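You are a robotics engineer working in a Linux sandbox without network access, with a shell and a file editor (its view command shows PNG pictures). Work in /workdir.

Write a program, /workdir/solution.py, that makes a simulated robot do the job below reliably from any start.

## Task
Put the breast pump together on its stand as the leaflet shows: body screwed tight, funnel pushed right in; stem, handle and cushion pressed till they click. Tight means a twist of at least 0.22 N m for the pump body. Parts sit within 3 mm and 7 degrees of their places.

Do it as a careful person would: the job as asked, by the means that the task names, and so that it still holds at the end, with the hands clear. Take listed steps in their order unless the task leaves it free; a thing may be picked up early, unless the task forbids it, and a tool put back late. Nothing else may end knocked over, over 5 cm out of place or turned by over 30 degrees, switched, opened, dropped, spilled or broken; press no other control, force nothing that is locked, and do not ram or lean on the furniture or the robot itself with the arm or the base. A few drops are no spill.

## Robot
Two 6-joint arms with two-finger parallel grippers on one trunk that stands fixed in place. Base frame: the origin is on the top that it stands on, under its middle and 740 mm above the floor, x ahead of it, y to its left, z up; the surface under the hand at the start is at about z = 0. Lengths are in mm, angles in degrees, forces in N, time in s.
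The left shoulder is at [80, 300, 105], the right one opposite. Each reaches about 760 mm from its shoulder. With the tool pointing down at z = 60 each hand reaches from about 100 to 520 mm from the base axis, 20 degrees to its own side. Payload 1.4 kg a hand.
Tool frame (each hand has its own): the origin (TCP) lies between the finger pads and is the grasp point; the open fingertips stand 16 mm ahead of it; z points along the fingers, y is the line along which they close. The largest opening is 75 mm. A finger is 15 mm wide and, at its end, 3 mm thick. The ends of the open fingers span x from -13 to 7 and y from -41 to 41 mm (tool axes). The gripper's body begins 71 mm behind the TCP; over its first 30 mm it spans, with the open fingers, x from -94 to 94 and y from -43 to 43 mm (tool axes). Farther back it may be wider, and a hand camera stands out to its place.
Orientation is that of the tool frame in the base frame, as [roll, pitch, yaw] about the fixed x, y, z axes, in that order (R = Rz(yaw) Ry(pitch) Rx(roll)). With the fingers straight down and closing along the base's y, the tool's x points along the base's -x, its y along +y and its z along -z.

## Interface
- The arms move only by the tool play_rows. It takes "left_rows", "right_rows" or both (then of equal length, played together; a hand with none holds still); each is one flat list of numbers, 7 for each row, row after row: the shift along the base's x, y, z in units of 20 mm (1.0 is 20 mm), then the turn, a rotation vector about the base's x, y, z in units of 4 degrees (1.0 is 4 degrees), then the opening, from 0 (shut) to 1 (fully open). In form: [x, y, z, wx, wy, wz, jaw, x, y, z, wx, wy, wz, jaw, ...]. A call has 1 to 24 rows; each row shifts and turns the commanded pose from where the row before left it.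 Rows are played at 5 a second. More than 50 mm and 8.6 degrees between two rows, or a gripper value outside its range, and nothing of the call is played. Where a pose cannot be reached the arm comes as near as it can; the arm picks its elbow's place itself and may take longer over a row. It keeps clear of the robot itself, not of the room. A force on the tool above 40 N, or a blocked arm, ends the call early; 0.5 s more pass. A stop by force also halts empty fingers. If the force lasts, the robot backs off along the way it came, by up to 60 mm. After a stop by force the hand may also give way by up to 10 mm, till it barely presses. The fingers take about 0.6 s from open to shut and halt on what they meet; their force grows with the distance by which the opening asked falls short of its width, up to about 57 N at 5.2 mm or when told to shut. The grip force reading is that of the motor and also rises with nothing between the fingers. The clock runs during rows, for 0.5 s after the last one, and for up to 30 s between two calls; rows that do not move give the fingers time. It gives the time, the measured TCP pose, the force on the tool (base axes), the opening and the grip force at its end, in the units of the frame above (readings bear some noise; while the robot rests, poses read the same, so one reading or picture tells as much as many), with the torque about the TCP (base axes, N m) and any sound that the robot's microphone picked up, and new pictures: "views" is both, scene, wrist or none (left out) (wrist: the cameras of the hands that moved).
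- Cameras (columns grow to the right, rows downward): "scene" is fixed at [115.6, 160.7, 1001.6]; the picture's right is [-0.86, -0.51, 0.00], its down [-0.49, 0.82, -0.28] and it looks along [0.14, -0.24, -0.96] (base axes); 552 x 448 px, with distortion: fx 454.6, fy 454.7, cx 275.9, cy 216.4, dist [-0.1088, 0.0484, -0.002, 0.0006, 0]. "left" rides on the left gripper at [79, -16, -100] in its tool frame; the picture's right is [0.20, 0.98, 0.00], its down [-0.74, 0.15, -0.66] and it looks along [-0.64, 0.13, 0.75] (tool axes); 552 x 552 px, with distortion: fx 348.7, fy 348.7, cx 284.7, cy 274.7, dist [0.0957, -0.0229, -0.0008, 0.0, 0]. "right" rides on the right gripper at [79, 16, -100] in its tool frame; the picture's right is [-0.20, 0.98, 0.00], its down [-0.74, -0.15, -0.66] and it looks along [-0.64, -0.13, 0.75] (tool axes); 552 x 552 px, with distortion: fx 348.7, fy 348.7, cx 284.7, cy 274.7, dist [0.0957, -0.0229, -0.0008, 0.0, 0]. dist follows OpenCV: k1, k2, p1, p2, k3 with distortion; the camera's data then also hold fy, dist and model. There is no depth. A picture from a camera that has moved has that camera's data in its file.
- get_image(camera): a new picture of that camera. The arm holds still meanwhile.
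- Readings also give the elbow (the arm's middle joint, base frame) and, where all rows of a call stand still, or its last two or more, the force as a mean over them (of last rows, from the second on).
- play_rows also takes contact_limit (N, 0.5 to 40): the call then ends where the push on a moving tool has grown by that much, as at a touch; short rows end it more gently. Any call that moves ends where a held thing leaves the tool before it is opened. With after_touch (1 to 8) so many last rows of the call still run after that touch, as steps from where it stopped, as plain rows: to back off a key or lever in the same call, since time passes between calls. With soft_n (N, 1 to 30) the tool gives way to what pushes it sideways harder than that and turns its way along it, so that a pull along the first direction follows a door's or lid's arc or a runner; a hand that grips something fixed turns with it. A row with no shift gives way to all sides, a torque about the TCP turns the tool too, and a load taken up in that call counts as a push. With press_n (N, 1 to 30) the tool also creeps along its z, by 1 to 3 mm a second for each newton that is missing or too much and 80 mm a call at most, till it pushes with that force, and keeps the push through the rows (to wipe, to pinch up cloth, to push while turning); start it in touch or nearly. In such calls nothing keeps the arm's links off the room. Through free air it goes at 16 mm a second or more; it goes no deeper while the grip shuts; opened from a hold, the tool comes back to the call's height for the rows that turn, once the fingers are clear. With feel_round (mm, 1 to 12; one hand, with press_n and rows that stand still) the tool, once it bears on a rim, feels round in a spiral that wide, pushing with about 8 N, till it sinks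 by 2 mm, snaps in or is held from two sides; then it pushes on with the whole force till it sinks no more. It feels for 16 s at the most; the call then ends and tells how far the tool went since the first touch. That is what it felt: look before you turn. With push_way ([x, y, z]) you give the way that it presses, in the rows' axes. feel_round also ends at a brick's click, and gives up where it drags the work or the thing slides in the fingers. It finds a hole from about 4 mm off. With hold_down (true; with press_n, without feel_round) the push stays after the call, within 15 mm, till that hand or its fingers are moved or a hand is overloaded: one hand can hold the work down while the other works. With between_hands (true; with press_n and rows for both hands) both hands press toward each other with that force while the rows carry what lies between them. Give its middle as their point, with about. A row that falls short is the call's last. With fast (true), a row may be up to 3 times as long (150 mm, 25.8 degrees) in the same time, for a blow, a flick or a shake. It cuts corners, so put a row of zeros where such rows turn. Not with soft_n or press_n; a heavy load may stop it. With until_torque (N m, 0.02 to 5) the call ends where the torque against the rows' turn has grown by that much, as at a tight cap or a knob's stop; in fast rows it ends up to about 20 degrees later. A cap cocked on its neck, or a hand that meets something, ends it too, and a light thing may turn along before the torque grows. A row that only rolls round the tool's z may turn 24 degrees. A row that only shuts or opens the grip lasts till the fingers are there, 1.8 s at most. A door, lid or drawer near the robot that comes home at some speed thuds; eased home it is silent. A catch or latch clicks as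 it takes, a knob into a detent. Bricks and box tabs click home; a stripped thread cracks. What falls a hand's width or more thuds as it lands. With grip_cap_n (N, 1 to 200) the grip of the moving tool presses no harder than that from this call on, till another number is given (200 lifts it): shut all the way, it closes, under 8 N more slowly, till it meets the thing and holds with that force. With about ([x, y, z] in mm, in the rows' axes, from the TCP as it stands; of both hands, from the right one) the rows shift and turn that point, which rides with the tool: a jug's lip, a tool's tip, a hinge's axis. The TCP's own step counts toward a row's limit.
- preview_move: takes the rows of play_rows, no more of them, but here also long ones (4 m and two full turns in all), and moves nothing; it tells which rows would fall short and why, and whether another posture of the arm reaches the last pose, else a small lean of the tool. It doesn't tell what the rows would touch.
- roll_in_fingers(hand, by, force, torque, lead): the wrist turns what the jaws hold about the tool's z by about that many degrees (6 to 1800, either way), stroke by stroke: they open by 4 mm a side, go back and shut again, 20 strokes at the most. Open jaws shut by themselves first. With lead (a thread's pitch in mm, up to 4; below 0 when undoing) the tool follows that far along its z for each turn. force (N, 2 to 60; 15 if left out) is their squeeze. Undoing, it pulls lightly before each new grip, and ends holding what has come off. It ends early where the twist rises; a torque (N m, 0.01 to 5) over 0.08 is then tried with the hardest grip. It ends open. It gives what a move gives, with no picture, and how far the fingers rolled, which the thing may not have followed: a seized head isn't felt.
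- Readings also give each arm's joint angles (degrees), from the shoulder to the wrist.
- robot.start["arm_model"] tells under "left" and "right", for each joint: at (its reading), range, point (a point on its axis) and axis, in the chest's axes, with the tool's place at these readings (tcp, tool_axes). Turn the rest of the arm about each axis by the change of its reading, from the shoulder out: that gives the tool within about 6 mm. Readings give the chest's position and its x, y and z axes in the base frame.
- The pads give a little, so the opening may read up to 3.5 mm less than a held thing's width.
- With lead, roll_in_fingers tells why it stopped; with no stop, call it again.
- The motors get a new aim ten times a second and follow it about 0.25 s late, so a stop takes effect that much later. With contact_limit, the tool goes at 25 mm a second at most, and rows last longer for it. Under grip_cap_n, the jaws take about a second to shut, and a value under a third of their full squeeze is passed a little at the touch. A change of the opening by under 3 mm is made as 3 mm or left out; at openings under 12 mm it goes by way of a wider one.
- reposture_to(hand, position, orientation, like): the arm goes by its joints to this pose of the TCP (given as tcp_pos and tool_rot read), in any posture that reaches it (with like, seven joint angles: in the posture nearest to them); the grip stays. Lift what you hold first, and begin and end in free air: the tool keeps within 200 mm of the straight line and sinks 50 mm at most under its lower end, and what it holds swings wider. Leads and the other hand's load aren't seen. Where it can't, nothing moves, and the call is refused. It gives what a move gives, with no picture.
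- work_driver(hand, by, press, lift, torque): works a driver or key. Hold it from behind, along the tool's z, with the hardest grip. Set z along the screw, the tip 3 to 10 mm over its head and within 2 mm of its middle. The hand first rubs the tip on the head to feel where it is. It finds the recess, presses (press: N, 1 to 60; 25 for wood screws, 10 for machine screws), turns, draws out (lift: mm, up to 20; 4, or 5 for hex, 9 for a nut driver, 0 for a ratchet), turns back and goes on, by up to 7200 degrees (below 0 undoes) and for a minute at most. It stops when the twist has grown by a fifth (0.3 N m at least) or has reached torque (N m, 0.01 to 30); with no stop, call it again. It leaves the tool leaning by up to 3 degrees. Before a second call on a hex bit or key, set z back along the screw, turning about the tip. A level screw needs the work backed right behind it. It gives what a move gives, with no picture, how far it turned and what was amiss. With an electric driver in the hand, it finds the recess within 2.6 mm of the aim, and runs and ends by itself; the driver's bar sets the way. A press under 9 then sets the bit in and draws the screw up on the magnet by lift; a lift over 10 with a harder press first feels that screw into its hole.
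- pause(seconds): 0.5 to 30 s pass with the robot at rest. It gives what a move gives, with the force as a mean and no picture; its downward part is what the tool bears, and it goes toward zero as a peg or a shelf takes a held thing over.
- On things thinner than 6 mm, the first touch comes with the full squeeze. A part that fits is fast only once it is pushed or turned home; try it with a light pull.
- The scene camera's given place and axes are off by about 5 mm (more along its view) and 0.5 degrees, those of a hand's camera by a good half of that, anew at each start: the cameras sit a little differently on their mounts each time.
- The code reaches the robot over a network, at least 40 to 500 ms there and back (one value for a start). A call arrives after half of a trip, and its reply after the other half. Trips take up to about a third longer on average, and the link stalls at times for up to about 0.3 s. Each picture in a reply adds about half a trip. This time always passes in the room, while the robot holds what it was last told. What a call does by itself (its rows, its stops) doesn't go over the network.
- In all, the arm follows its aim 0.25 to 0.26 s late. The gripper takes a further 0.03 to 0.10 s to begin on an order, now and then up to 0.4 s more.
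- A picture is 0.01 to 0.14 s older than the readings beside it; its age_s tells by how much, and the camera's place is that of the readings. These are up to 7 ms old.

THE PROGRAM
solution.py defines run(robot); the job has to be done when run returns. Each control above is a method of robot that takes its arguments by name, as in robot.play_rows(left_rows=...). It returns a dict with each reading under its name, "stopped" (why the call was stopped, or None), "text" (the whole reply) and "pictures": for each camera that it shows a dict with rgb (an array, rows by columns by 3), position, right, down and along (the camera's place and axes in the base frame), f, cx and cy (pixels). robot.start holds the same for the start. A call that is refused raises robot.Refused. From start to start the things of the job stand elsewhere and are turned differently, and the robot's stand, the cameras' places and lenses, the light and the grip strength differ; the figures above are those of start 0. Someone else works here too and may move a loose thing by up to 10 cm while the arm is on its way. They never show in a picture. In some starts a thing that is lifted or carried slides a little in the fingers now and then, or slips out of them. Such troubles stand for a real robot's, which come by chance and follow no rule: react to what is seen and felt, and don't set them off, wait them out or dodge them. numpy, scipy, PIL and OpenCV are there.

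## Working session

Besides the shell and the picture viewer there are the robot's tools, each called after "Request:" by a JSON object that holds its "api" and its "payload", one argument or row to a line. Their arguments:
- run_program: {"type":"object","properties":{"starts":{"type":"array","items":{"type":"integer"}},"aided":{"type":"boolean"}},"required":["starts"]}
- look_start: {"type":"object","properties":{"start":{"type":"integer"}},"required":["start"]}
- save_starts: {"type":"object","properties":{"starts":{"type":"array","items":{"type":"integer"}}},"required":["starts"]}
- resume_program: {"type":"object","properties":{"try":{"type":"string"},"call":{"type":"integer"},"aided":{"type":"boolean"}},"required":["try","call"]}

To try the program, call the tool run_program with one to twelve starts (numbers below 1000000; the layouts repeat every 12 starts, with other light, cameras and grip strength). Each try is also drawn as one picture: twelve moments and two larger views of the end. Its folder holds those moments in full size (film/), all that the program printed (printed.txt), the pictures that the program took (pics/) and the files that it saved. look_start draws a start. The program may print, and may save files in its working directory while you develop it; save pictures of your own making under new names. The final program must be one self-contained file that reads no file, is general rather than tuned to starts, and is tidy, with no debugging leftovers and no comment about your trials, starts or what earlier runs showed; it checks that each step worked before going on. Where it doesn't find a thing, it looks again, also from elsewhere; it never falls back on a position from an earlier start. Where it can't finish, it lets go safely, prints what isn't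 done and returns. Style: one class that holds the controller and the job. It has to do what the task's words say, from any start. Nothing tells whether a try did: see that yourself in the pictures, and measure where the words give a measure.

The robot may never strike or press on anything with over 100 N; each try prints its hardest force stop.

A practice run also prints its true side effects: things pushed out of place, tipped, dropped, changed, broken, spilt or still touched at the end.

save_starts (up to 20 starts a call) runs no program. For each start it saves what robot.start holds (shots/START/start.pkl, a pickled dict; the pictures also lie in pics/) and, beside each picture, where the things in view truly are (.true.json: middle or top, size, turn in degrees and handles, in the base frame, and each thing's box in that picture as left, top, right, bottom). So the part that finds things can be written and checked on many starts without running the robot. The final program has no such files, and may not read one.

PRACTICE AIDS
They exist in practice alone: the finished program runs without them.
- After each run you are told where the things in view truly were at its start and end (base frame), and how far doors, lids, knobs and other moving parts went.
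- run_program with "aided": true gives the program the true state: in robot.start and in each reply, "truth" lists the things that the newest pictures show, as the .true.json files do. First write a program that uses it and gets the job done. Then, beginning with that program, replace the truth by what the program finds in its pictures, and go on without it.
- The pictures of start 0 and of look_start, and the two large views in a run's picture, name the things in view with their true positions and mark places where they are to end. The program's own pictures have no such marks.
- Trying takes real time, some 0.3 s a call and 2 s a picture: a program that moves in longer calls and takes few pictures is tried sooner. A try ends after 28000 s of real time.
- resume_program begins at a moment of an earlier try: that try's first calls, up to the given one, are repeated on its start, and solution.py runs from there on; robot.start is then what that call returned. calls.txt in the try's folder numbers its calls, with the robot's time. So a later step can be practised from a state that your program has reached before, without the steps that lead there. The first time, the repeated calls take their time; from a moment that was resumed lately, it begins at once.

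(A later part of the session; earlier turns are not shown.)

```bash
cd /workdir; wc src/*.py; cat src/a_geometry.py src/b_shapes.py src/c_things.py
```

```text
  231  1216  8287 src/a_geometry.py
  153  1004  7295 src/b_shapes.py
  137  1225  8795 src/c_things.py
  196  1369 10359 src/d_pictures.py
  411  2502 21407 src/e_core.py
  173  1127  9770 src/f_search.py
  592  3296 31118 src/g_job.py
 1893 11739 97031 total
"""Puts a manual breast pump together on its stand, with two arms and three cameras.

The outlines of simple part models are fitted to the pictures. One Kalman filter turns these fits
into the places of the parts and the true places of the hands, and every move is planned from it.
Lengths are in mm, angles in degrees, poses are 4 x 4 matrices.
"""
import re
from contextlib import suppress
from copy import copy, deepcopy
from functools import partial
from types import SimpleNamespace as Record

import cv2
import numpy as np
from numpy.linalg import norm
from scipy.spatial import ConvexHull
from scipy.spatial.distance import cdist
from scipy.spatial.transform import Rotation

# ---------------------------------------------------------------- poses

EYE = np.eye(4)
UP = np.array([0.0, 0.0, 1.0])


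def turn(axis, angle):
    a = np.radians(np.asarray(angle, float))
    T = np.tile(EYE, a.shape + (1, 1))
    i, j = (axis + 1) % 3, (axis + 2) % 3
    T[..., i, i] = T[..., j, j] = np.cos(a)
    T[..., j, i], T[..., i, j] = np.sin(a), -np.sin(a)
    return T


def rx(angle):
    return turn(0, angle)


def ry(angle):
    return turn(1, angle)


def rz(angle):
    return turn(2, angle)


def shift(p):
    p = np.asarray(p, float)
    T = np.tile(EYE, p.shape[:-1] + (1, 1))
    T[..., :3, 3] = p
    return T


def rise(height):
    return shift(np.multiply.outer(height, UP))


def inv(T):
    U = shift(-np.einsum('...ji,...j->...i', T[..., :3, :3], T[..., :3, 3]))
    U[..., :3, :3] = T[..., :3, :3].swapaxes(-1, -2)
    return U


def apply(T, points):
    points = np.asarray(points, float)
    moved_points = points @ T[..., :3, :3].swapaxes(-1, -2)
    return moved_points + (T[..., :3, 3] if points.ndim == 1 else T[..., None, :3, 3])


def unit(v):
    return v / (norm(v, axis=-1, keepdims=True) + 1e-12)


def wrap(angle):
    return (angle + 180.0) % 360.0 - 180.0


def heading(v):
    return np.degrees(np.arctan2(v[..., 1], v[..., 0]))


def angle_between(a, b):
    return np.degrees(np.arccos(np.clip((unit(a) * unit(b)).sum(-1), -1, 1)))


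def to_pose(x):
    """The pose given by a rotation vector and a shift."""
    x = np.asarray(x, float)
    T = shift(x[..., 3:])
    T[..., :3, :3] = Rotation.from_rotvec(x[..., :3], degrees=True).as_matrix()
    return T


def to_vector(T):
    return np.concatenate([Rotation.from_matrix(T[..., :3, :3]).as_rotvec(degrees=True), T[..., :3, 3]], -1)


def adjoint(T):
    """Carries a small turn and shift from the frame T into the frame that T is given in."""
    R = T[:3, :3]
    return np.block([[R, np.zeros((3, 3))], [np.radians(np.cross(T[:3, 3], R.T).T), R]])


def scatter(spread, about=EYE):
    """Covariance of a turn and shift that have these deviations in the frame about."""
    A = adjoint(about) * np.asarray(spread, float)
    return A @ A.T


def between(A, B, step, angle):
    """Poses on the straight way from A, which is left out, to B."""
    x = to_vector(inv(A) @ B)
    n = int(max(1, np.ceil(norm(x[3:]) / step), np.ceil(norm(x[:3]) / angle)))
    return A @ to_pose(np.arange(1, n + 1)[:, None] / n * x)


def spun(T, angle, axis_frame):
    """T turned about the z axis of another frame."""
    return axis_frame @ rz(angle) @ inv(axis_frame) @ T


# ---------------------------------------------------------------- arms

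SIDE = {'left': 1.0, 'right': -1.0}
OTHER = {'left': 'right', 'right': 'left'}
SHOULDER = {hand: np.array([60.0, 300.0 * side, 105.0]) for hand, side in SIDE.items()}
JOINT_LOW = np.array([-100.0, -60.0, 25.0, -88.0, 2.0, -118.0])
JOINT_HIGH = np.array([100.0, 118.0, 175.0, 88.0, 178.0, 118.0])
STIFFNESS = np.radians([360.0, 360.0, 360.0, 19.0, 19.0, 19.0])  # N m per degree
FULL_GAP = 75.0


def chain(hand, q):
    """Frames of the six links and the tool."""
    s, q = SIDE[hand], np.moveaxis(q, -1, 0)
    steps = (shift(SHOULDER[hand]) @ rz(-s * q[0]), shift((20, 0, 0)) @ ry(q[1]), rise(264) @ ry(q[2] - 90),
             shift((245, 0, 60)) @ ry(q[3]), shift((74, 0, 0)) @ rz(s * (q[4] - 90)), rx(-s * q[5]),
             shift((166.3, 0, -44)) @ ry(90))
    frames = [steps[0]]
    for step in steps[1:]:
        frames.append(frames[-1] @ step)
    return np.stack(frames, -3)


def joint_axes(hand, links):
    """The turn and shift that a degree of each joint gives, as columns."""
    s = SIDE[hand]
    axes = np.stack([sign * links[..., k, :3, axis]
                     for k, (axis, sign) in enumerate(zip((2, 1, 1, 1, 2, 0), (-s, 1, 1, 1, s, -s)))], -2)
    return np.concatenate([axes, np.radians(np.cross(links[..., :6, :3, 3], axes))], -1).swapaxes(-1, -2)


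def joint_give(hand, q, force):
    """How far beyond q the soft joints have to aim for the fingertips to exert this force."""
    links = chain(hand, q)
    moment = np.cross(apply(links[..., 6, :, :], 8 * UP), force)
    load = np.concatenate([moment, np.degrees(force) + 0 * moment], -1) / 1000
    return np.einsum('...i,...ij->...j', load, joint_axes(hand, links)) / STIFFNESS


def joint_angles(hand, T):
    """Joint angles that give these tool poses; NaN where they are too far away."""
    s = SIDE[hand]
    wrist = apply(T, (-44, 0, -166.3)) - SHOULDER[hand]
    yaw = heading(wrist)
    M = rz(-yaw) @ T @ ry(-90)
    pitch = np.arctan2(-M[..., 2, 0], M[..., 0, 0])
    swing = np.degrees(np.arcsin(np.clip(M[..., 1, 0], -1, 1)))
    N = rz(-swing) @ ry(-np.degrees(pitch)) @ M
    roll = np.degrees(np.arctan2(N[..., 2, 1], N[..., 1, 1]))
    u = norm(wrist[..., :2], axis=-1) - 20 - 74 * np.cos(pitch)
    v = wrist[..., 2] + 74 * np.sin(pitch)
    upper, fore = 264.0, np.hypot(245, 60)
    cosine = (u * u + v * v - upper ** 2 - fore ** 2) / (2 * upper * fore)
    bend = np.arccos(np.where(np.abs(cosine) < 1, cosine, np.nan))
    lift = np.degrees(np.arctan2(u, v) - np.arctan2(fore * np.sin(bend), upper + fore * np.cos(bend)))
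    elbow = np.degrees(bend + np.arctan2(60, 245))
    return np.stack([-s * yaw, lift, elbow, np.degrees(pitch) - lift - elbow + 90, 90 + s * swing, -s * roll], -1)


def leeway(q):
    """Degrees that are left before the nearest joint limit."""
    return np.nan_to_num(np.minimum(q - JOINT_LOW, JOINT_HIGH - q).min(-1), nan=-99.0)


def aimed(azimuth, tilt):
    """The tool, leaning from straight down toward an azimuth, with its fingers closing level."""
    return rz(azimuth) @ ry(180 - np.asarray(tilt, float))


def camera_mount(hand):
    s = SIDE[hand]
    axes = np.array([[0.2033 * s, 0.9791, -0.0012 * s], [-0.7393, 0.1528 * s, -0.6558], [-0.6419, 0.1342 * s, 0.7549]])
    return to_pose(np.r_[Rotation.from_matrix(axes.T).as_rotvec(degrees=True), 78.5, -16.4 * s, -99.55])


# Sections of a finger: place along the tool's z, front and back along its x, thickness.
FINGER = np.array([(-50, 6.25, -60, 21.1), (-11.3, 6.3, -30, 6.5), (6.5, 6.1, -14.5, 4.22), (15.5, 6.4, -4.1, 2.76)])


def pad_flare(z):
    return 0.042 * (16 - z) - 0.15


def finger_balls():
    balls = []
    for z in (14.2, 11, 7.5, 4, 0, -4, -8, -12, -17, -23, -30, -39, -50, -60):
        front, back, thick = (np.interp(z, FINGER[:, 0], FINGER[:, k]) for k in (1, 2, 3))
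        r = thick / 2
        for x in np.linspace(front - r, back + r, int((front - back - thick) / max(1.5 * r, 3.5)) + 2):
            balls.append((x, pad_flare(z) + r, z, r))
    heel = [(-52, 11, -38, 9), (-62, 11, -47, 10), (-74, 11, -55, 10.5), (-87, 11, -60, 10), (0, 20, -57, 8)]
    return np.array(balls + heel)


FINGER_BALLS = finger_balls()
PALM_BALLS = np.array([(x, y, -82, 22) for x in (-70, -42, -14) for y in (-26, 0, 26)] + [(-44, 0, -115, 36)]
                      + [(-85, y, -70, 10.5) for y in np.linspace(-36, 36, 7)])
CAMERA_BALLS = np.array([(83, 17, -105, 21), (60, 12, -113, 12), (38, 8, -116, 12), (14, 4, -118, 13)], float)
LINK_BALLS = {1: [(0, 0, z, 45) for z in np.linspace(0, 264, 6)],
              2: [(10, 0, 35, 48)] + [(x, 0, 60, 38) for x in np.linspace(50, 245, 6)],
              3: [(37, 0, 0, 38), (74, 0, 45, 38)],
              4: [(0, 0, 0, 38)]}


def hand_balls(hand, gap):
    """Balls (x, y, z, radius) that fill the hand, in the tool's frame; the camera's come last."""
    finger = FINGER_BALLS + (0, gap / 2, 0, 0)
    return np.r_[finger, finger * (1, -1, 1, 1), PALM_BALLS, CAMERA_BALLS * (1, -SIDE[hand], 1, 1)]


# ---------------------------------------------------------------- shapes
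# A shape is a set of edges (ends a and b, normals n1 and n2 of the faces beside them) and of solids.

FIELD_PAD, FIELD_SCALE = 70, 4


def lathe(profile, n=60):
    """The shape of a closed, anticlockwise (radius, height) profile turned about z."""
    p = np.array(profile, float)
    following = np.roll(p, -1, 0)
    face = (p[:, 0] > 0) | (following[:, 0] > 0)
    normal = unit((following - p)[:, ::-1] * (1, -1))
    before = np.roll(normal, 1, 0)
    t, half = np.arange(n) * 2 * np.pi / n, np.pi / n

    def ring(rows, a):
        return np.stack([rows[:, :1] * np.cos(a), rows[:, :1] * np.sin(a), rows[:, 1:] + 0 * a], -1).reshape(-1, 3)

    corner, wall = p[:, 0] > 0, face & (np.abs(normal[:, 0]) > 0.02)
    mask = np.zeros(((p.max(0)[::-1] + (2 * FIELD_PAD, FIELD_PAD)) * FIELD_SCALE).astype(int), np.uint8)
    cv2.fillPoly(mask, [np.round((p + (0, FIELD_PAD)) * FIELD_SCALE).astype(np.int32)], 1)
    field = (cv2.distanceTransform(1 - mask, cv2.DIST_L2, 0) - cv2.distanceTransform(mask, cv2.DIST_L2, 0)) / FIELD_SCALE
    a = np.r_[ring(p[corner], t - half), ring(p[wall], t)]
    return Record(a=a, b=np.r_[ring(p[corner], t + half), ring(following[wall], t)],
                  n1=np.r_[ring(before[corner], t), ring(normal[wall], t - half)],
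                  n2=np.r_[ring(normal[corner], t), ring(normal[wall], t + half)],
                  sharp=np.r_[np.repeat((normal * before).sum(1)[corner] < 0.85, n), np.zeros(wall.sum() * n, bool)],
                  solids=[(EYE, Record(walls=np.c_[p, following][face], field=field, low=a.min(0), high=a.max(0)))])


def hull(points):
    points = np.array(points, float)
    mesh, rows = ConvexHull(points), {}
    for f, (corners, neighbours) in enumerate(zip(mesh.simplices, mesh.neighbors)):
        for k, g in enumerate(neighbours):
            n1, n2 = mesh.equations[f, :3], mesh.equations[g, :3]
            if g > f and n1 @ n2 < 0.9999:
                i, j = sorted((corners[k - 1], corners[k - 2]))
                rows[i, j] = points[i], points[j], n1, n2
    a, b, n1, n2 = np.array([rows[key] for key in sorted(rows)]).transpose(1, 0, 2)
    solid = Record(planes=np.unique(mesh.equations.round(6), axis=0), low=points.min(0), high=points.max(0))
    return Record(a=a, b=b, n1=n1, n2=n2, sharp=(n1 * n2).sum(1) < 0.85, solids=[(EYE, solid)])


def prism(section, half_width):
    return hull([(x, s * half_width, z) for x, z in section for s in (-1, 1)])


def box(x0, x1, half_width, z0, z1):
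    return prism([(x0, z0), (x1, z0), (x1, z1), (x0, z1)], half_width)


def bar(start, end, thickness, half_width):
    start, end = np.array(start, float), np.array(end, float)
    side = unit(end - start)[::-1] * (-1, 1) * thickness / 2
    return prism([start - side, end - side, end + side, start + side], half_width)


def moved(shape, T):
    back = np.linalg.inv(T[:3, :3])
    return Record(a=apply(T, shape.a), b=apply(T, shape.b), n1=unit(shape.n1 @ back), n2=unit(shape.n2 @ back), sharp=shape.sharp,
                  solids=[(T @ frame, solid) for frame, solid in shape.solids])


EDGE_FIELDS = ('a', 'b', 'n1', 'n2', 'sharp')


def union(*shapes):
    edges = {key: np.concatenate([getattr(s, key) for s in shapes]) for key in EDGE_FIELDS}
    return Record(solids=[solid for s in shapes for solid in s.solids], **edges)


def with_edges(shape, keep):
    return Record(solids=shape.solids, **{key: getattr(shape, key)[keep] for key in EDGE_FIELDS})


def unseen(shape):
    """A shape that takes up room but has no edges to look for."""
    return with_edges(shape, slice(0))


def jaws(gap):
    sections = [[(x, gap / 2 + pad_flare(z) + y, z) for x in (front, back) for y in (0, thick)] for z, front, back, thick in FINGER]
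    finger = union(*[hull(a + b) for a, b in zip(sections, sections[1:])])
    finger.sharp[:] = False
    finger = with_edges(finger, (finger.a[:, 2] != finger.b[:, 2]) | (finger.a[:, 2] > 15))
    return union(finger, moved(finger, np.diag([1.0, -1, 1, 1])))


def skin(shape, pitch=7.0):
    """Points spread over the edges of a shape."""
    points = np.concatenate([shape.a + (shape.b - shape.a) * s for s in np.linspace(0, 1, 9)])
    return points[np.unique(np.round(points / pitch), axis=0, return_index=True)[1]]


def distance(solids, points):
    """Signed distance from each point to the nearest solid, up to FIELD_PAD."""
    best = np.full(len(points), float(FIELD_PAD))
    for frame, solid in solids:
        centre, size = apply(frame, (solid.low + solid.high) / 2), np.abs(frame[:3, :3]) @ (solid.high - solid.low) / 2
        near = np.arange(len(points))
        for k in (1, 0, 2):
            near = near[np.abs(points[near, k] - centre[k]) < size[k] + FIELD_PAD - 1]
        p = apply(inv(frame), points[near])
        if hasattr(solid, 'planes'):
            d = (p @ solid.planes[:, :3].T + solid.planes[:, 3]).max(1)
        else:
            rows, columns = solid.field.shape
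            d = solid.field[np.clip((p[:, 2] + FIELD_PAD) * FIELD_SCALE + 0.5, 0, rows - 1).astype(int),
                            np.minimum(np.hypot(p[:, 0], p[:, 1]) * FIELD_SCALE + 0.5, columns - 1).astype(int)]
        best[near] = np.minimum(best[near], d)
    return best


def hidden_by_balls(balls, eye, points):
    way = points - eye
    length, to = norm(way, axis=1), balls[:, :3] - eye
    along = np.clip(way @ to.T / length[:, None], 0, length[:, None])
    return ((to * to).sum(1) - 2 * along * (way @ to.T) / length[:, None] + along ** 2 < balls[:, 3] ** 2)


def hidden(solids, eye, points):
    """Which points lie behind a solid as seen from the eye."""
    covered = np.zeros(len(points), bool)
    if not solids:
        return covered
    bounds = np.array([np.r_[apply(frame, (s.low + s.high) / 2), norm(s.high - s.low) / 2] for frame, s in solids])
    for (frame, solid), near in zip(solids, hidden_by_balls(bounds, eye, points).T):
        near = np.flatnonzero(near & ~covered)
        if not len(near):
            continue
        back = np.linalg.inv(frame[:3, :3])
        o, d = back @ (eye - frame[:3, 3]), (points[near] - eye) @ back.T
        with np.errstate(all='ignore'):
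            if hasattr(solid, 'planes'):
                rate = d @ solid.planes[:, :3].T
                t = -(solid.planes[:, :3] @ o + solid.planes[:, 3]) / rate
                covered[near] = np.where(rate < 0, t, 0).max(1) < np.where(rate >= 0, t, 1).min(1).clip(max=1)
                continue
            r0, z0, r1, z1 = solid.walls.T
            dr, dz = r1 - r0, z1 - z0
            u, v = r0 * dz + dr * (o[2] - z0), dr * d[:, 2:]
            a = dz * dz * (d[:, :2] ** 2).sum(1)[:, None] - v * v
            b = dz * dz * (d[:, :2] @ o[:2])[:, None] - u * v
            root = np.sqrt(np.where(dz == 0, 0, b * b - a * (dz * dz * (o[:2] @ o[:2]) - u * u)))
            for t in ((-b - root) / a, (-b + root) / a):
                r, z = np.hypot(o[0] + t * d[:, :1], o[1] + t * d[:, 1:2]) - r0, o[2] + t * d[:, 2:] - z0
                s = (r * dr + z * dz) / (dr * dr + dz * dz)
                on_wall = (s >= 0) & (s <= 1) & (np.abs(r * dz - z * dr) < 0.05 * np.hypot(dr, dz))
                covered[near] |= (on_wall & (t > 0) & (t < 1)).any(1)
    return covered


# ---------------------------------------------------------------- the things of the job

PORT = rise(39.9) @ ry(-54.8)
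TRAY_FLOOR = 4.0
THREAD, TWIST, TIGHT = 830, 20, 0.36
SCREW_PUSH, FIRM_PUSH = 10, 26


def cup(outer, inner, height):
    return unseen(lathe([(inner, TRAY_FLOOR), (outer, TRAY_FLOOR), (outer, height), (inner, height)], 30))


def tray(*fixtures):
    rims = [moved(box(depth - 3, depth, width - 12, 0, 11), rz(angle))
            for angle, depth, width in ((0, 100, 110), (90, 110, 100), (180, 100, 110), (270, 110, 100))]
    corners = [unseen(moved(box(-7, 7, 7, 0, 11), shift((x, y, 0)))) for x in (-92, 92) for y in (-102, 102)]
    return union(unseen(box(-97, 97, 107, 0, TRAY_FLOOR)), *rims, *corners,
                 *[moved(shape, shift((x, y, 0))) for x, y, shape in fixtures])


def above(shape, height):
    """The shape without its edges up to this height, which its shadow blurs."""
    return with_edges(shape, np.maximum(shape.a[:, 2], shape.b[:, 2]) > height)


SHAPES = {
    'stand': above(lathe([(0, 0), (46, 0), (46, 2.5), (44.5, 6.2), (31.6, 11.1), (29.2, 24), (26.4, 24), (26.4, 4.2), (0, 4.2)]), 1),
    'bottle': lathe([(0, 0), (21.5, 0), (25, 2.9), (25, 69.6), (23, 81), (15.9, 81.4), (15.9, 96), (13.4, 96), (13.4, 80), (0, 80)]),
    'valve': union(lathe([(0, 15), (9.2, 15), (12.9, 17.6), (12.9, 24.1), (16.5, 24.1), (16.5, 26.1), (8.1, 26.1),
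                          (8.1, 35.8), (6.9, 37), (3.9, 37), (3.9, 26.1), (0, 26.1)]),
                   unseen(lathe([(0, 0), (4.5, 0), (8.9, 15), (0, 15)]))),
    'body': union(lathe([(0, 16), (17.2, 16), (17.2, 0), (21.6, 0), (21.6, 13.4), (13.5, 28.6), (13.5, 63.9), (24.8, 76.1),
                         (24.8, 86.1), (21.6, 86.1), (21.6, 93), (20.6, 94), (17.2, 94), (17.2, 76.5), (0, 76.5)]),
                  moved(lathe([(0, 8.5), (14.7, 8.5), (14.7, 53.2), (11.8, 53.2), (11.8, 24), (0, 24)]), PORT),
                  box(20, 29.5, 5.5, 72.6, 85)),
    'diaphragm': lathe([(0, 0), (13.5, 0), (16.9, 4), (16.9, 16.5), (20.5, 16.5), (20.5, 18.5), (6.4, 18.5), (6.4, 28.8),
                        (5.3, 30), (0, 30)]),
    'stem': lathe([(0, 12), (6.7, 12), (6.7, 0), (9.5, 0), (9.5, 15.5), (4, 18.5), (4, 27.6), (6.1, 28.8), (6.1, 31.8),
                   (5.2, 33), (0, 33)]),
    'handle': union(lathe([(21.8, 0), (24.5, 0), (24.5, 10.7), (22.3, 16.6), (19.5, 19.8), (12.4, 21.8), (9.9, 21.8), (9.9, 19),
                           (21.8, 9)]),
                    bar((22.5, 12.1), (43.5, 5), 6.3, 9), bar((41.5, 7.9), (58.8, -22.4), 5.7, 9),
                    bar((58.8, -22.4), (65.9, -80.7), 5.7, 9)),
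    'funnel': lathe([(8.2, 0), (10.7, 0), (10.7, 25.5), (13.2, 25.5), (13.2, 47.6), (29.8, 67.1), (29.8, 70), (26.8, 70),
                     (10.6, 47.5), (10.6, 27.4), (8.2, 27.4)]),
    'cushion': lathe([(8, 0), (10, 0), (27.5, 21.1), (29.5, 21.1), (29.5, 27.4), (29.2, 29), (24.5, 29), (8, 3)]),
    'grey tray': tray((2, -51, cup(16, 12, 31)), (-34, 45, cup(7.2, 0, 18))),
    'blue tray': tray((-52, 5, cup(14.3, 11.5, 18.5)), (-2, 68, cup(7.7, 0, 106)), (50, -8, cup(7.2, 0, 16))),
    'leaflet': moved(union(prism([(-95, 1), (-92, 0), (60, 260), (57, 261)], 210),
                           unseen(prism([(-90, 0), (96, 0), (60, 255)], 200))), rz(90)),
}
SKINS = {name: skin(shape) for name, shape in SHAPES.items()}


def attitude(name, turned=EYE, yaws=(0,), tilt=1.0):
    """A way in which a thing may rest on the table, with the yaws that look different and how sure its pose is."""
    pose = rise(max(0, -apply(turned, SKINS[name])[:, 2].min())) @ turned
    return Record(pose=pose, yaws=np.array(yaws), odds=1 if turned is EYE else 0.92, spread=(tilt, tilt, 10, 15, 15, 1 + tilt / 4))


ROUND = range(0, 360, 20)
# For each thing, groups of attitudes, the likelier ones first.
ATTITUDES = {name: [[attitude(name)]] for name in SHAPES}
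ATTITUDES['leaflet'] = [[attitude('leaflet', yaws=range(-110, -69, 5))]]
ATTITUDES['body'] = [[attitude('body', yaws=ROUND)]]
ATTITUDES['handle'] = [[attitude('handle', yaws=ROUND)]]
ATTITUDES['valve'] = [[attitude('valve')] + [attitude('valve', ry(tilt), yaws=range(0, 360, 30), tilt=10) for tilt in (30, 62)]]
ATTITUDES['cushion'].append([attitude('cushion', ry(tilt), yaws=ROUND, tilt=10) for tilt in (20, 47)])
TRAYS = {'grey tray': {'bottle': (60, 55, 4), 'body': (-34, 45, 4)},
         'blue tray': {'funnel': (-52, 5, 4), 'handle': (-2.5, 68, 86), 'cushion': (50, -8, 4), 'stem': (5, -72, 4)}}
ATTITUDES.update({name: [[attitude(name, yaws=range(0, 90, 5))]] for name in TRAYS})
ON_TRAY = scatter((0.5, 0.5, 4, 2, 2, 0.7))
TABLE = np.stack(np.meshgrid(np.arange(40, 600, 8), np.arange(-620, 640, 8), 0.0), -1).reshape(-1, 3)
FAR_SIDE = np.stack(np.meshgrid(np.arange(440, 720, 20), np.arange(-360, 420, 20), 0.0), -1).reshape(-1, 3)
LOOKOUTS = np.array([(x, y, 0.0) for x in (280, 130, 420) for y in (300, -280, 20, 520, -500)])
LEAST_MERIT = {'grey tray': 0.28, 'blue tray': 0.28, 'leaflet': 0.7, 'valve': 0.53}
TABLE_TINT = np.array([-0.05, -0.07], np.float32)
TINTS = {'stand': (0.15, 0.31), 'handle': (0.15, 0.31), 'valve': (0.09, -0.56), 'diaphragm': (-0.22, 0), 'cushion': (0.28, 0.04),
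         'blue tray': (-0.15, 0.12)}


def part(on, seat, depth, lift, bands, squeeze=200, shut=0.0, keyed=False, snaps=False, push=0.0, short=0.0):
    return Record(**locals())


# For each part, in the leaflet's order: what it goes on, its pose there, how deep it goes in, how far it is lifted at
# first, and the round bands it may be held by (radius, lowest height for the fingers, place on the pads, best lean of
# the tool, room beside the open fingers). A soft part bears only so much squeeze, or the fingers shut only so far on it.
# A part is first set down short of its place, and then may need a push.
PARTS = {
    'bottle': part('stand', rise(5), 19, 40, [(25, 45, 3, 30, 13)], squeeze=15),
    'valve': part('bottle', rise(71.9), 24, 20, [(8.1, 29, 10, 7, 5.5)], squeeze=10),
    'body': part('bottle', rise(84), 13, 35, [(24.8, 72, 7, 35, 13)], short=6),
    'diaphragm': part('body', rise(77.8), 16.5, 20, [(6.4, 20, 10, 25, 13)], squeeze=10),
    'stem': part('diaphragm', rise(18), 12, 25, [(9.5, 3, 9, 25, 13)], snaps=True, push=34, short=1.5),
    'handle': part('body', rise(86.1), 12, 25, [(24.5, 1, 9, 25, 13)], keyed=True, snaps=True, push=34, short=1.5),
    'funnel': part('body', PORT @ rise(27.8), 26, 20, [(29.8, 60, 8, 0, 13)], push=26, short=18),
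    'cushion': part('funnel', rise(49.5), 13, 20, [(29.5, 21.5, 10, 0, 13)], squeeze=7, shut=45, snaps=True, push=8, short=8),
}
SPINS = np.arange(0, 360, 10)
FORCES = (4, 4, 4, 8, 12, 16, 19, 22, 24, 26, 28, 30, 32, 34)


def grips_of(name, bands, leans=range(-42, 85, 7)):
    """Tool poses in a part's frame, a row for each band and lean and a column for each spin, with their costs."""
    rows = []
    for radius, lowest, pad, best, play in bands:
        middle = (np.interp(pad, FINGER[:, 0], FINGER[:, 1]) + np.interp(pad, FINGER[:, 0], FINGER[:, 2])) / 2
        opening = min(FULL_GAP, 2 * (radius + play))
        for lean in leans:
            T = aimed(0, lean) @ shift((-middle, 0, -pad))
            T = rz(SPINS) @ rise(lowest - apply(T, [(6.4, 0, 15.5), (-4.1, 0, 15.5), (-14.5, 0, 6.5)])[:, 2].min()) @ T
            room = np.full(len(SPINS), np.inf)
            for gap, height in [(2 * radius + 2, 0), (2 * radius + 2, -2)] + [(opening, h) for h in (0, 8, 16)]:
                balls = np.r_[hand_balls('left', gap), CAMERA_BALLS]
                d = distance(SHAPES[name].solids, apply(rise(height * (height > 0 or name == 'body')) @ T, balls[:, :3]).reshape(-1, 3))
                room = np.minimum(room, (d.reshape(len(SPINS), -1) - balls[:, 3]).min(1))
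            if room.max() > 0:
                rows.append((T, np.where(room > 0, ((lean - best) / 25) ** 2 if best is not None else 0, np.inf), [2 * radius], [opening]))
    poses, costs, widths, openings = (np.array(column) for column in zip(*rows))
    return Record(pose=poses, cost=costs, width=widths, opening=openings)


GRIPS = {name: grips_of(name, part.bands) for name, part in PARTS.items()}
SIDE_HOLD = grips_of('bottle', [(25, 62, 12, None, 13)], (-74, -70, -65, -60, 65, 70, 74))

# Half-open fingertips inside the cushion's cone, which centres them.
POKE_LEANS = np.arange(0, 43, 7)[:, None]
POKE = Record(pose=rz(SPINS) @ shift((-3.9, 0, 16)) @ aimed(0, POKE_LEANS) @ shift((-4.9, 0, -14.2)),
              cost=((POKE_LEANS - 14) / 25) ** 2, width=33.0 + 0 * POKE_LEANS, opening=33.0 + 0 * POKE_LEANS)
NUDGES = shift([(0, 0, 0), (0, 0, 0), (1.2, 0, 0), (-1.2, 0, 0), (0, 1.2, 0), (0, -1.2, 0)])
TRIES = 5


def brace(way):
    """The force on the cap that balances a newton pushed into the port this way."""
    return way * (-0.68, -0.68, 0.6)
```

```bash
cd /workdir; cat src/d_pictures.py
```

```text
# ---------------------------------------------------------------- pictures

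REACHES = (5, 3.5, 2.5, 1.8, 1.5)
GOOD_FIT, SURE_FIT = 0.4, 0.48


def make_view(picture):
    image = cv2.GaussianBlur(np.asarray(picture['rgb'], np.float32), (0, 0), 0.7)
    grey = image.mean(2)
    channels = np.dstack([grey, 1.2 * (image[..., 0] - image[..., 1]), 1.2 * (image[..., 2] - grey)])
    return Record(image=image, size=np.array(grey.shape[::-1]),
                  gx=cv2.Scharr(channels, -1, 1, 0) / 32, gy=cv2.Scharr(channels, -1, 0, 1) / 32,
                  focal=np.array([picture['f'], picture.get('fy', picture['f'])]),
                  centre=np.array([picture['cx'], picture['cy']]), lens=np.array(picture.get('dist', np.zeros(5)), float))


def project(view, points):
    x = np.clip(points[..., :2] / np.maximum(points[..., 2:], 1.0), -1.3, 1.3)
    r2 = (x * x).sum(-1, keepdims=True)
    k1, k2, p1, p2, k3 = view.lens
    x = x * (1 + r2 * (k1 + r2 * (k2 + r2 * k3))) + 2 * x[..., :1] * x[..., 1:] * (p1, p2) + (r2 + 2 * x * x) * (p2, p1)
    return x * view.focal + view.centre


def rays(view, pixels):
    K = np.r_[np.c_[np.diag(view.focal), view.centre], [UP]]
    x = cv2.undistortPoints(np.asarray(pixels, float).reshape(-1, 1, 2), K, view.lens).reshape(-1, 2)
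    return np.c_[x, np.ones(len(x))]


def in_picture(view, points):
    pixels = project(view, points)
    return (pixels > 3).all(-1) & (pixels < view.size - 4).all(-1) & (points[..., 2] > 15)


def sample(image, pixels):
    flat = np.asarray(pixels, np.float32).reshape(-1, 2)
    grid = np.r_[flat, np.zeros((256 - len(flat) % 256, 2), np.float32)].reshape(-1, 256, 2)
    values = cv2.remap(image, grid, None, cv2.INTER_LINEAR)
    return values.reshape((-1,) + image.shape[2:])[:len(flat)].reshape(pixels.shape[:-1] + image.shape[2:])


def outline(view, shape, C, cover, step=2.5):
    """Points on the edges that show of a shape at the pose C in the camera's frame."""
    eye = inv(C)[:3, 3]
    to_eye = eye - (shape.a + shape.b) / 2
    front1, front2 = (shape.n1 * to_eye).sum(1) > 0, (shape.n2 * to_eye).sum(1) > 0
    edges = np.flatnonzero((front1 != front2) | (shape.sharp & front1))
    span = project(view, apply(C, shape.b[edges])) - project(view, apply(C, shape.a[edges]))
    length = norm(span, axis=1)
    count = np.clip(np.round(length / step), 1, 60).astype(int)
    k = np.repeat(np.arange(len(edges)), count)
    e, share = edges[k], (np.arange(len(k)) - (np.cumsum(count) - count)[k] + 0.5) / count[k]
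    local = shape.a[e] + (shape.b[e] - shape.a[e]) * share[:, None]
    lifted = local + 0.35 * unit(shape.n1[e] + shape.n2[e])
    points, free = apply(C, local), ~hidden(shape.solids, eye, lifted)
    pixels = project(view, points)
    tangent = unit(project(view, apply(C, local + 0.1 * unit(shape.b[e] - shape.a[e]))) - pixels)
    weight = np.minimum(length / count, 2 * step)[k] / step * np.where(front1 != front2, 1.0, 0.5)[e]
    keep = np.flatnonzero(free & in_picture(view, points))
    keep = keep[~hidden_by_balls(cover.balls, np.zeros(3), points[keep]).any(1)]
    keep = keep[~hidden(cover.solids, np.zeros(3), apply(C, lifted[keep]))]
    return Record(local=local[keep], points=points[keep], pixels=pixels[keep], normal=tangent[keep, ::-1] * (1, -1),
                  weight=weight[keep], shown=weight[keep].sum() / max(weight[free].sum(), 1e-6))


def edge_strength(gx, gy, nx, ny):
    return np.maximum(norm(gx * nx + gy * ny, axis=-1) - 0.8 * norm(gx * ny - gy * nx, axis=-1), 0)


def nearest_edges(view, line, reach):
    """Offset along each normal to the likeliest edge in the picture, and how clear that edge is."""
    offsets = np.arange(-np.ceil(reach) - 1, np.ceil(reach) + 1.1, 0.5)
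    n = line.normal[:, None]
    pixels = line.pixels[:, None] + offsets[:, None] * n
    g = edge_strength(sample(view.gx, pixels), sample(view.gy, pixels), n[..., :1], n[..., 1:])
    inner = g[:, 1:-1]
    merit = ((inner >= g[:, :-2]) & (inner > g[:, 2:])) * inner / (inner + 6) * np.exp(-(offsets[1:-1] / reach) ** 2)
    k = merit.argmax(1)
    i = np.arange(len(k))
    left, peak, right = g[i, np.maximum(k - 1, 0)], g[i, k + 1], g[i, np.minimum(k + 3, len(offsets) - 1)]
    fine = np.clip(0.5 * (left - right) / np.minimum(left - 2 * peak + right, -1e-6), -0.5, 0.5)
    return offsets[k + 1] + fine, (merit[i, k] > 0) * peak ** 2 / (peak ** 2 + 9)


def edge_motion(view, line, C):
    """How far each outline point moves along its normal with a turn and shift of the shape."""
    rates = (project(view, line.points[:, None] + 0.1 * np.eye(3)) - line.pixels[:, None]) / 0.1
    g = (rates * line.normal[:, None]).sum(2) @ C[:3, :3]
    return np.c_[np.radians(np.cross(line.local, g)), g]


def refine(view, shape, C, expected, spread, cover, reaches=REACHES):
    """Pulls a pose onto the picture's edges; expected and its covariance spread hold what they leave open."""
    firmness = np.linalg.inv(spread + 1e-4 * np.eye(6))
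    for reach in reaches:
        line = outline(view, shape, C, cover)
        if len(line.weight) < 12:
            return Record(pose=C, quality=0.0, shown=0.0)
        offsets, clear = nearest_edges(view, line, reach)
        J = edge_motion(view, line, C)
        x, pull = np.zeros(6), firmness @ to_vector(inv(C) @ expected)
        for _ in range(4):
            w = 0.25 * line.weight * clear / (1 + ((offsets - J @ x) / (0.35 * reach)) ** 2) ** 2
            information = J.T @ (J * w[:, None])
            x = np.linalg.solve(information + firmness, J.T @ (w * offsets) + pull)
        C = C @ to_pose(x)
    quality = (line.weight * clear * np.exp(-((offsets - J @ x) ** 2))).sum() / line.weight.sum()
    return Record(pose=C, information=information, quality=quality, shown=line.shown)


def edge_maps(view):
    """For eight directions, how near each pixel is to an edge across that direction."""
    if not hasattr(view, 'maps'):
        angles = np.arange(8, dtype=np.float32) * np.pi / 8
        strengths = [edge_strength(view.gx, view.gy, np.cos(a), np.sin(a)) for a in angles]
        view.maps = [np.pad(cv2.GaussianBlur(cv2.dilate(g / (g + 5), np.ones((3, 3), np.uint8)), (0, 0), 1.0),
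                            300, constant_values=0.15) for g in strengths]
    return view.maps


def slide(view, shape, C, span, cover, depths=(0.94, 1.0, 1.06), keep=3):
    """Scores and poses at which the outline, shifted by up to span pixels, meets edges best."""
    line = outline(view, shape, C, cover, step=4)
    if len(line.weight) < 8:
        return []
    span, maps, found = int(min(span, 200)), edge_maps(view), []
    middle = line.points.mean(0)
    anchor = project(view, middle)
    bins = np.round(heading(line.normal) / 22.5).astype(int) % 8
    for depth in depths:
        score = np.zeros((2 * span + 1, 2 * span + 1), np.float32)
        corners = np.round(anchor + (line.pixels - anchor) / depth).astype(int) + 300 - span
        for (x, y), k, w in zip(corners, bins, (line.weight / line.weight.sum()).astype(np.float32)):
            score += w * maps[k][y:y + 2 * span + 1, x:x + 2 * span + 1]
        ys, xs = np.nonzero(score == cv2.dilate(score, np.ones((7, 7), np.uint8)))
        found += [(score[ys[i], xs[i]], xs[i] - span, ys[i] - span, depth) for i in np.argsort(-score[ys, xs])[:keep]]
    return [(score, shift(rays(view, anchor + (dx, dy))[0] * middle[2] * depth - middle) @ C)
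            for score, dx, dy, depth in sorted(found, reverse=True)[:keep]]


def softened(information, noise):
    """The information that is left when this noise is added to a measurement."""
    return np.linalg.solve(np.eye(6) + information @ noise, information)



def silhouette(view, shape, C, points):
    """Pixels spread over and round a shape, and which of them it covers."""
    corners = project(view, apply(C, points))
    low, high = corners.min(0), corners.max(0)
    pixels = np.linspace(-0.25, 1.25, 24)[np.indices((24, 24)).reshape(2, -1).T] * (high - low) + low
    pixels = pixels[((pixels > 0) & (pixels < view.size - 1)).all(1)]
    return pixels, hidden([(C @ frame, solid) for frame, solid in shape.solids], np.zeros(3), 3000 * rays(view, pixels))


def white_balance(view, table):
    """Gives the view its tints (red and blue against green, 0 for white) and shades, by the table at these points."""
    level = np.log(view.image + 10)
    tint = level[..., ::2] - level[..., 1:2]
    known = sample(np.dstack([tint, level[..., 1]]), project(view, table[in_picture(view, table)]))
    known = known[known[:, 2] > np.percentile(known[:, 2], 90) - 0.8]
    known = np.median(known[known[:, :2].sum(1) <= np.percentile(known[:, :2].sum(1), 40)], 0)
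    view.tint, view.shade, view.likeness = tint - known[:2] + TABLE_TINT, level[..., 1] - known[2], {}


def likeness(view, name):
    """How much each pixel has the colour of a thing."""
    if name not in view.likeness:
        if name in TINTS:
            red, blue = unit(np.array(TINTS[name]))
            along, across = view.tint @ (red, blue), view.tint @ (-blue, red)
            match = np.clip(4 * along / norm(TINTS[name]) - 1, 0, 1) * np.exp(-(across / (0.04 + 0.3 * np.abs(along))) ** 2)
        else:
            match = np.clip((view.tint.sum(2) + 0.095) / 0.04, 0, 1) * np.clip((0.2 - norm(view.tint, axis=2)) / 0.05, 0, 1)
        view.likeness[name] = (match * np.clip((view.shade + 1.8) / 0.4, 0, 1)).astype(np.float32)
    return view.likeness[name]


def coloured_spots(view, name, W, places, radius):
    """Those of the places, spaced apart, round which the picture has a thing's colour; W leads into the camera's frame."""
    places = places[in_picture(view, apply(W, places))]
    points = apply(W, places)
    ring = rz(np.arange(0, 360, 45))[:, :2, 0]
    pixels = project(view, points)[:, None] + np.r_[0.4 * ring, ring, 2.6 * ring] * radius * view.focal[0] / points[:, None, 2:]
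    free = sample(view.bare, pixels)
    match = sample(likeness(view, name), pixels) * free
    inside = match[:, :16].sum(1) / np.maximum(free[:, :16].sum(1), 9)
    score, spots = np.where(inside > 0.4, inside - 0.4 * match[:, 16:].mean(1), 0), []
    while len(spots) < (10 if name in TINTS or name in TRAYS else 30) and score.max(initial=0) > 0:
        spots.append(places[score.argmax()])
        score[norm(places - spots[-1], axis=1) < radius + 10] = 0
    return spots
```

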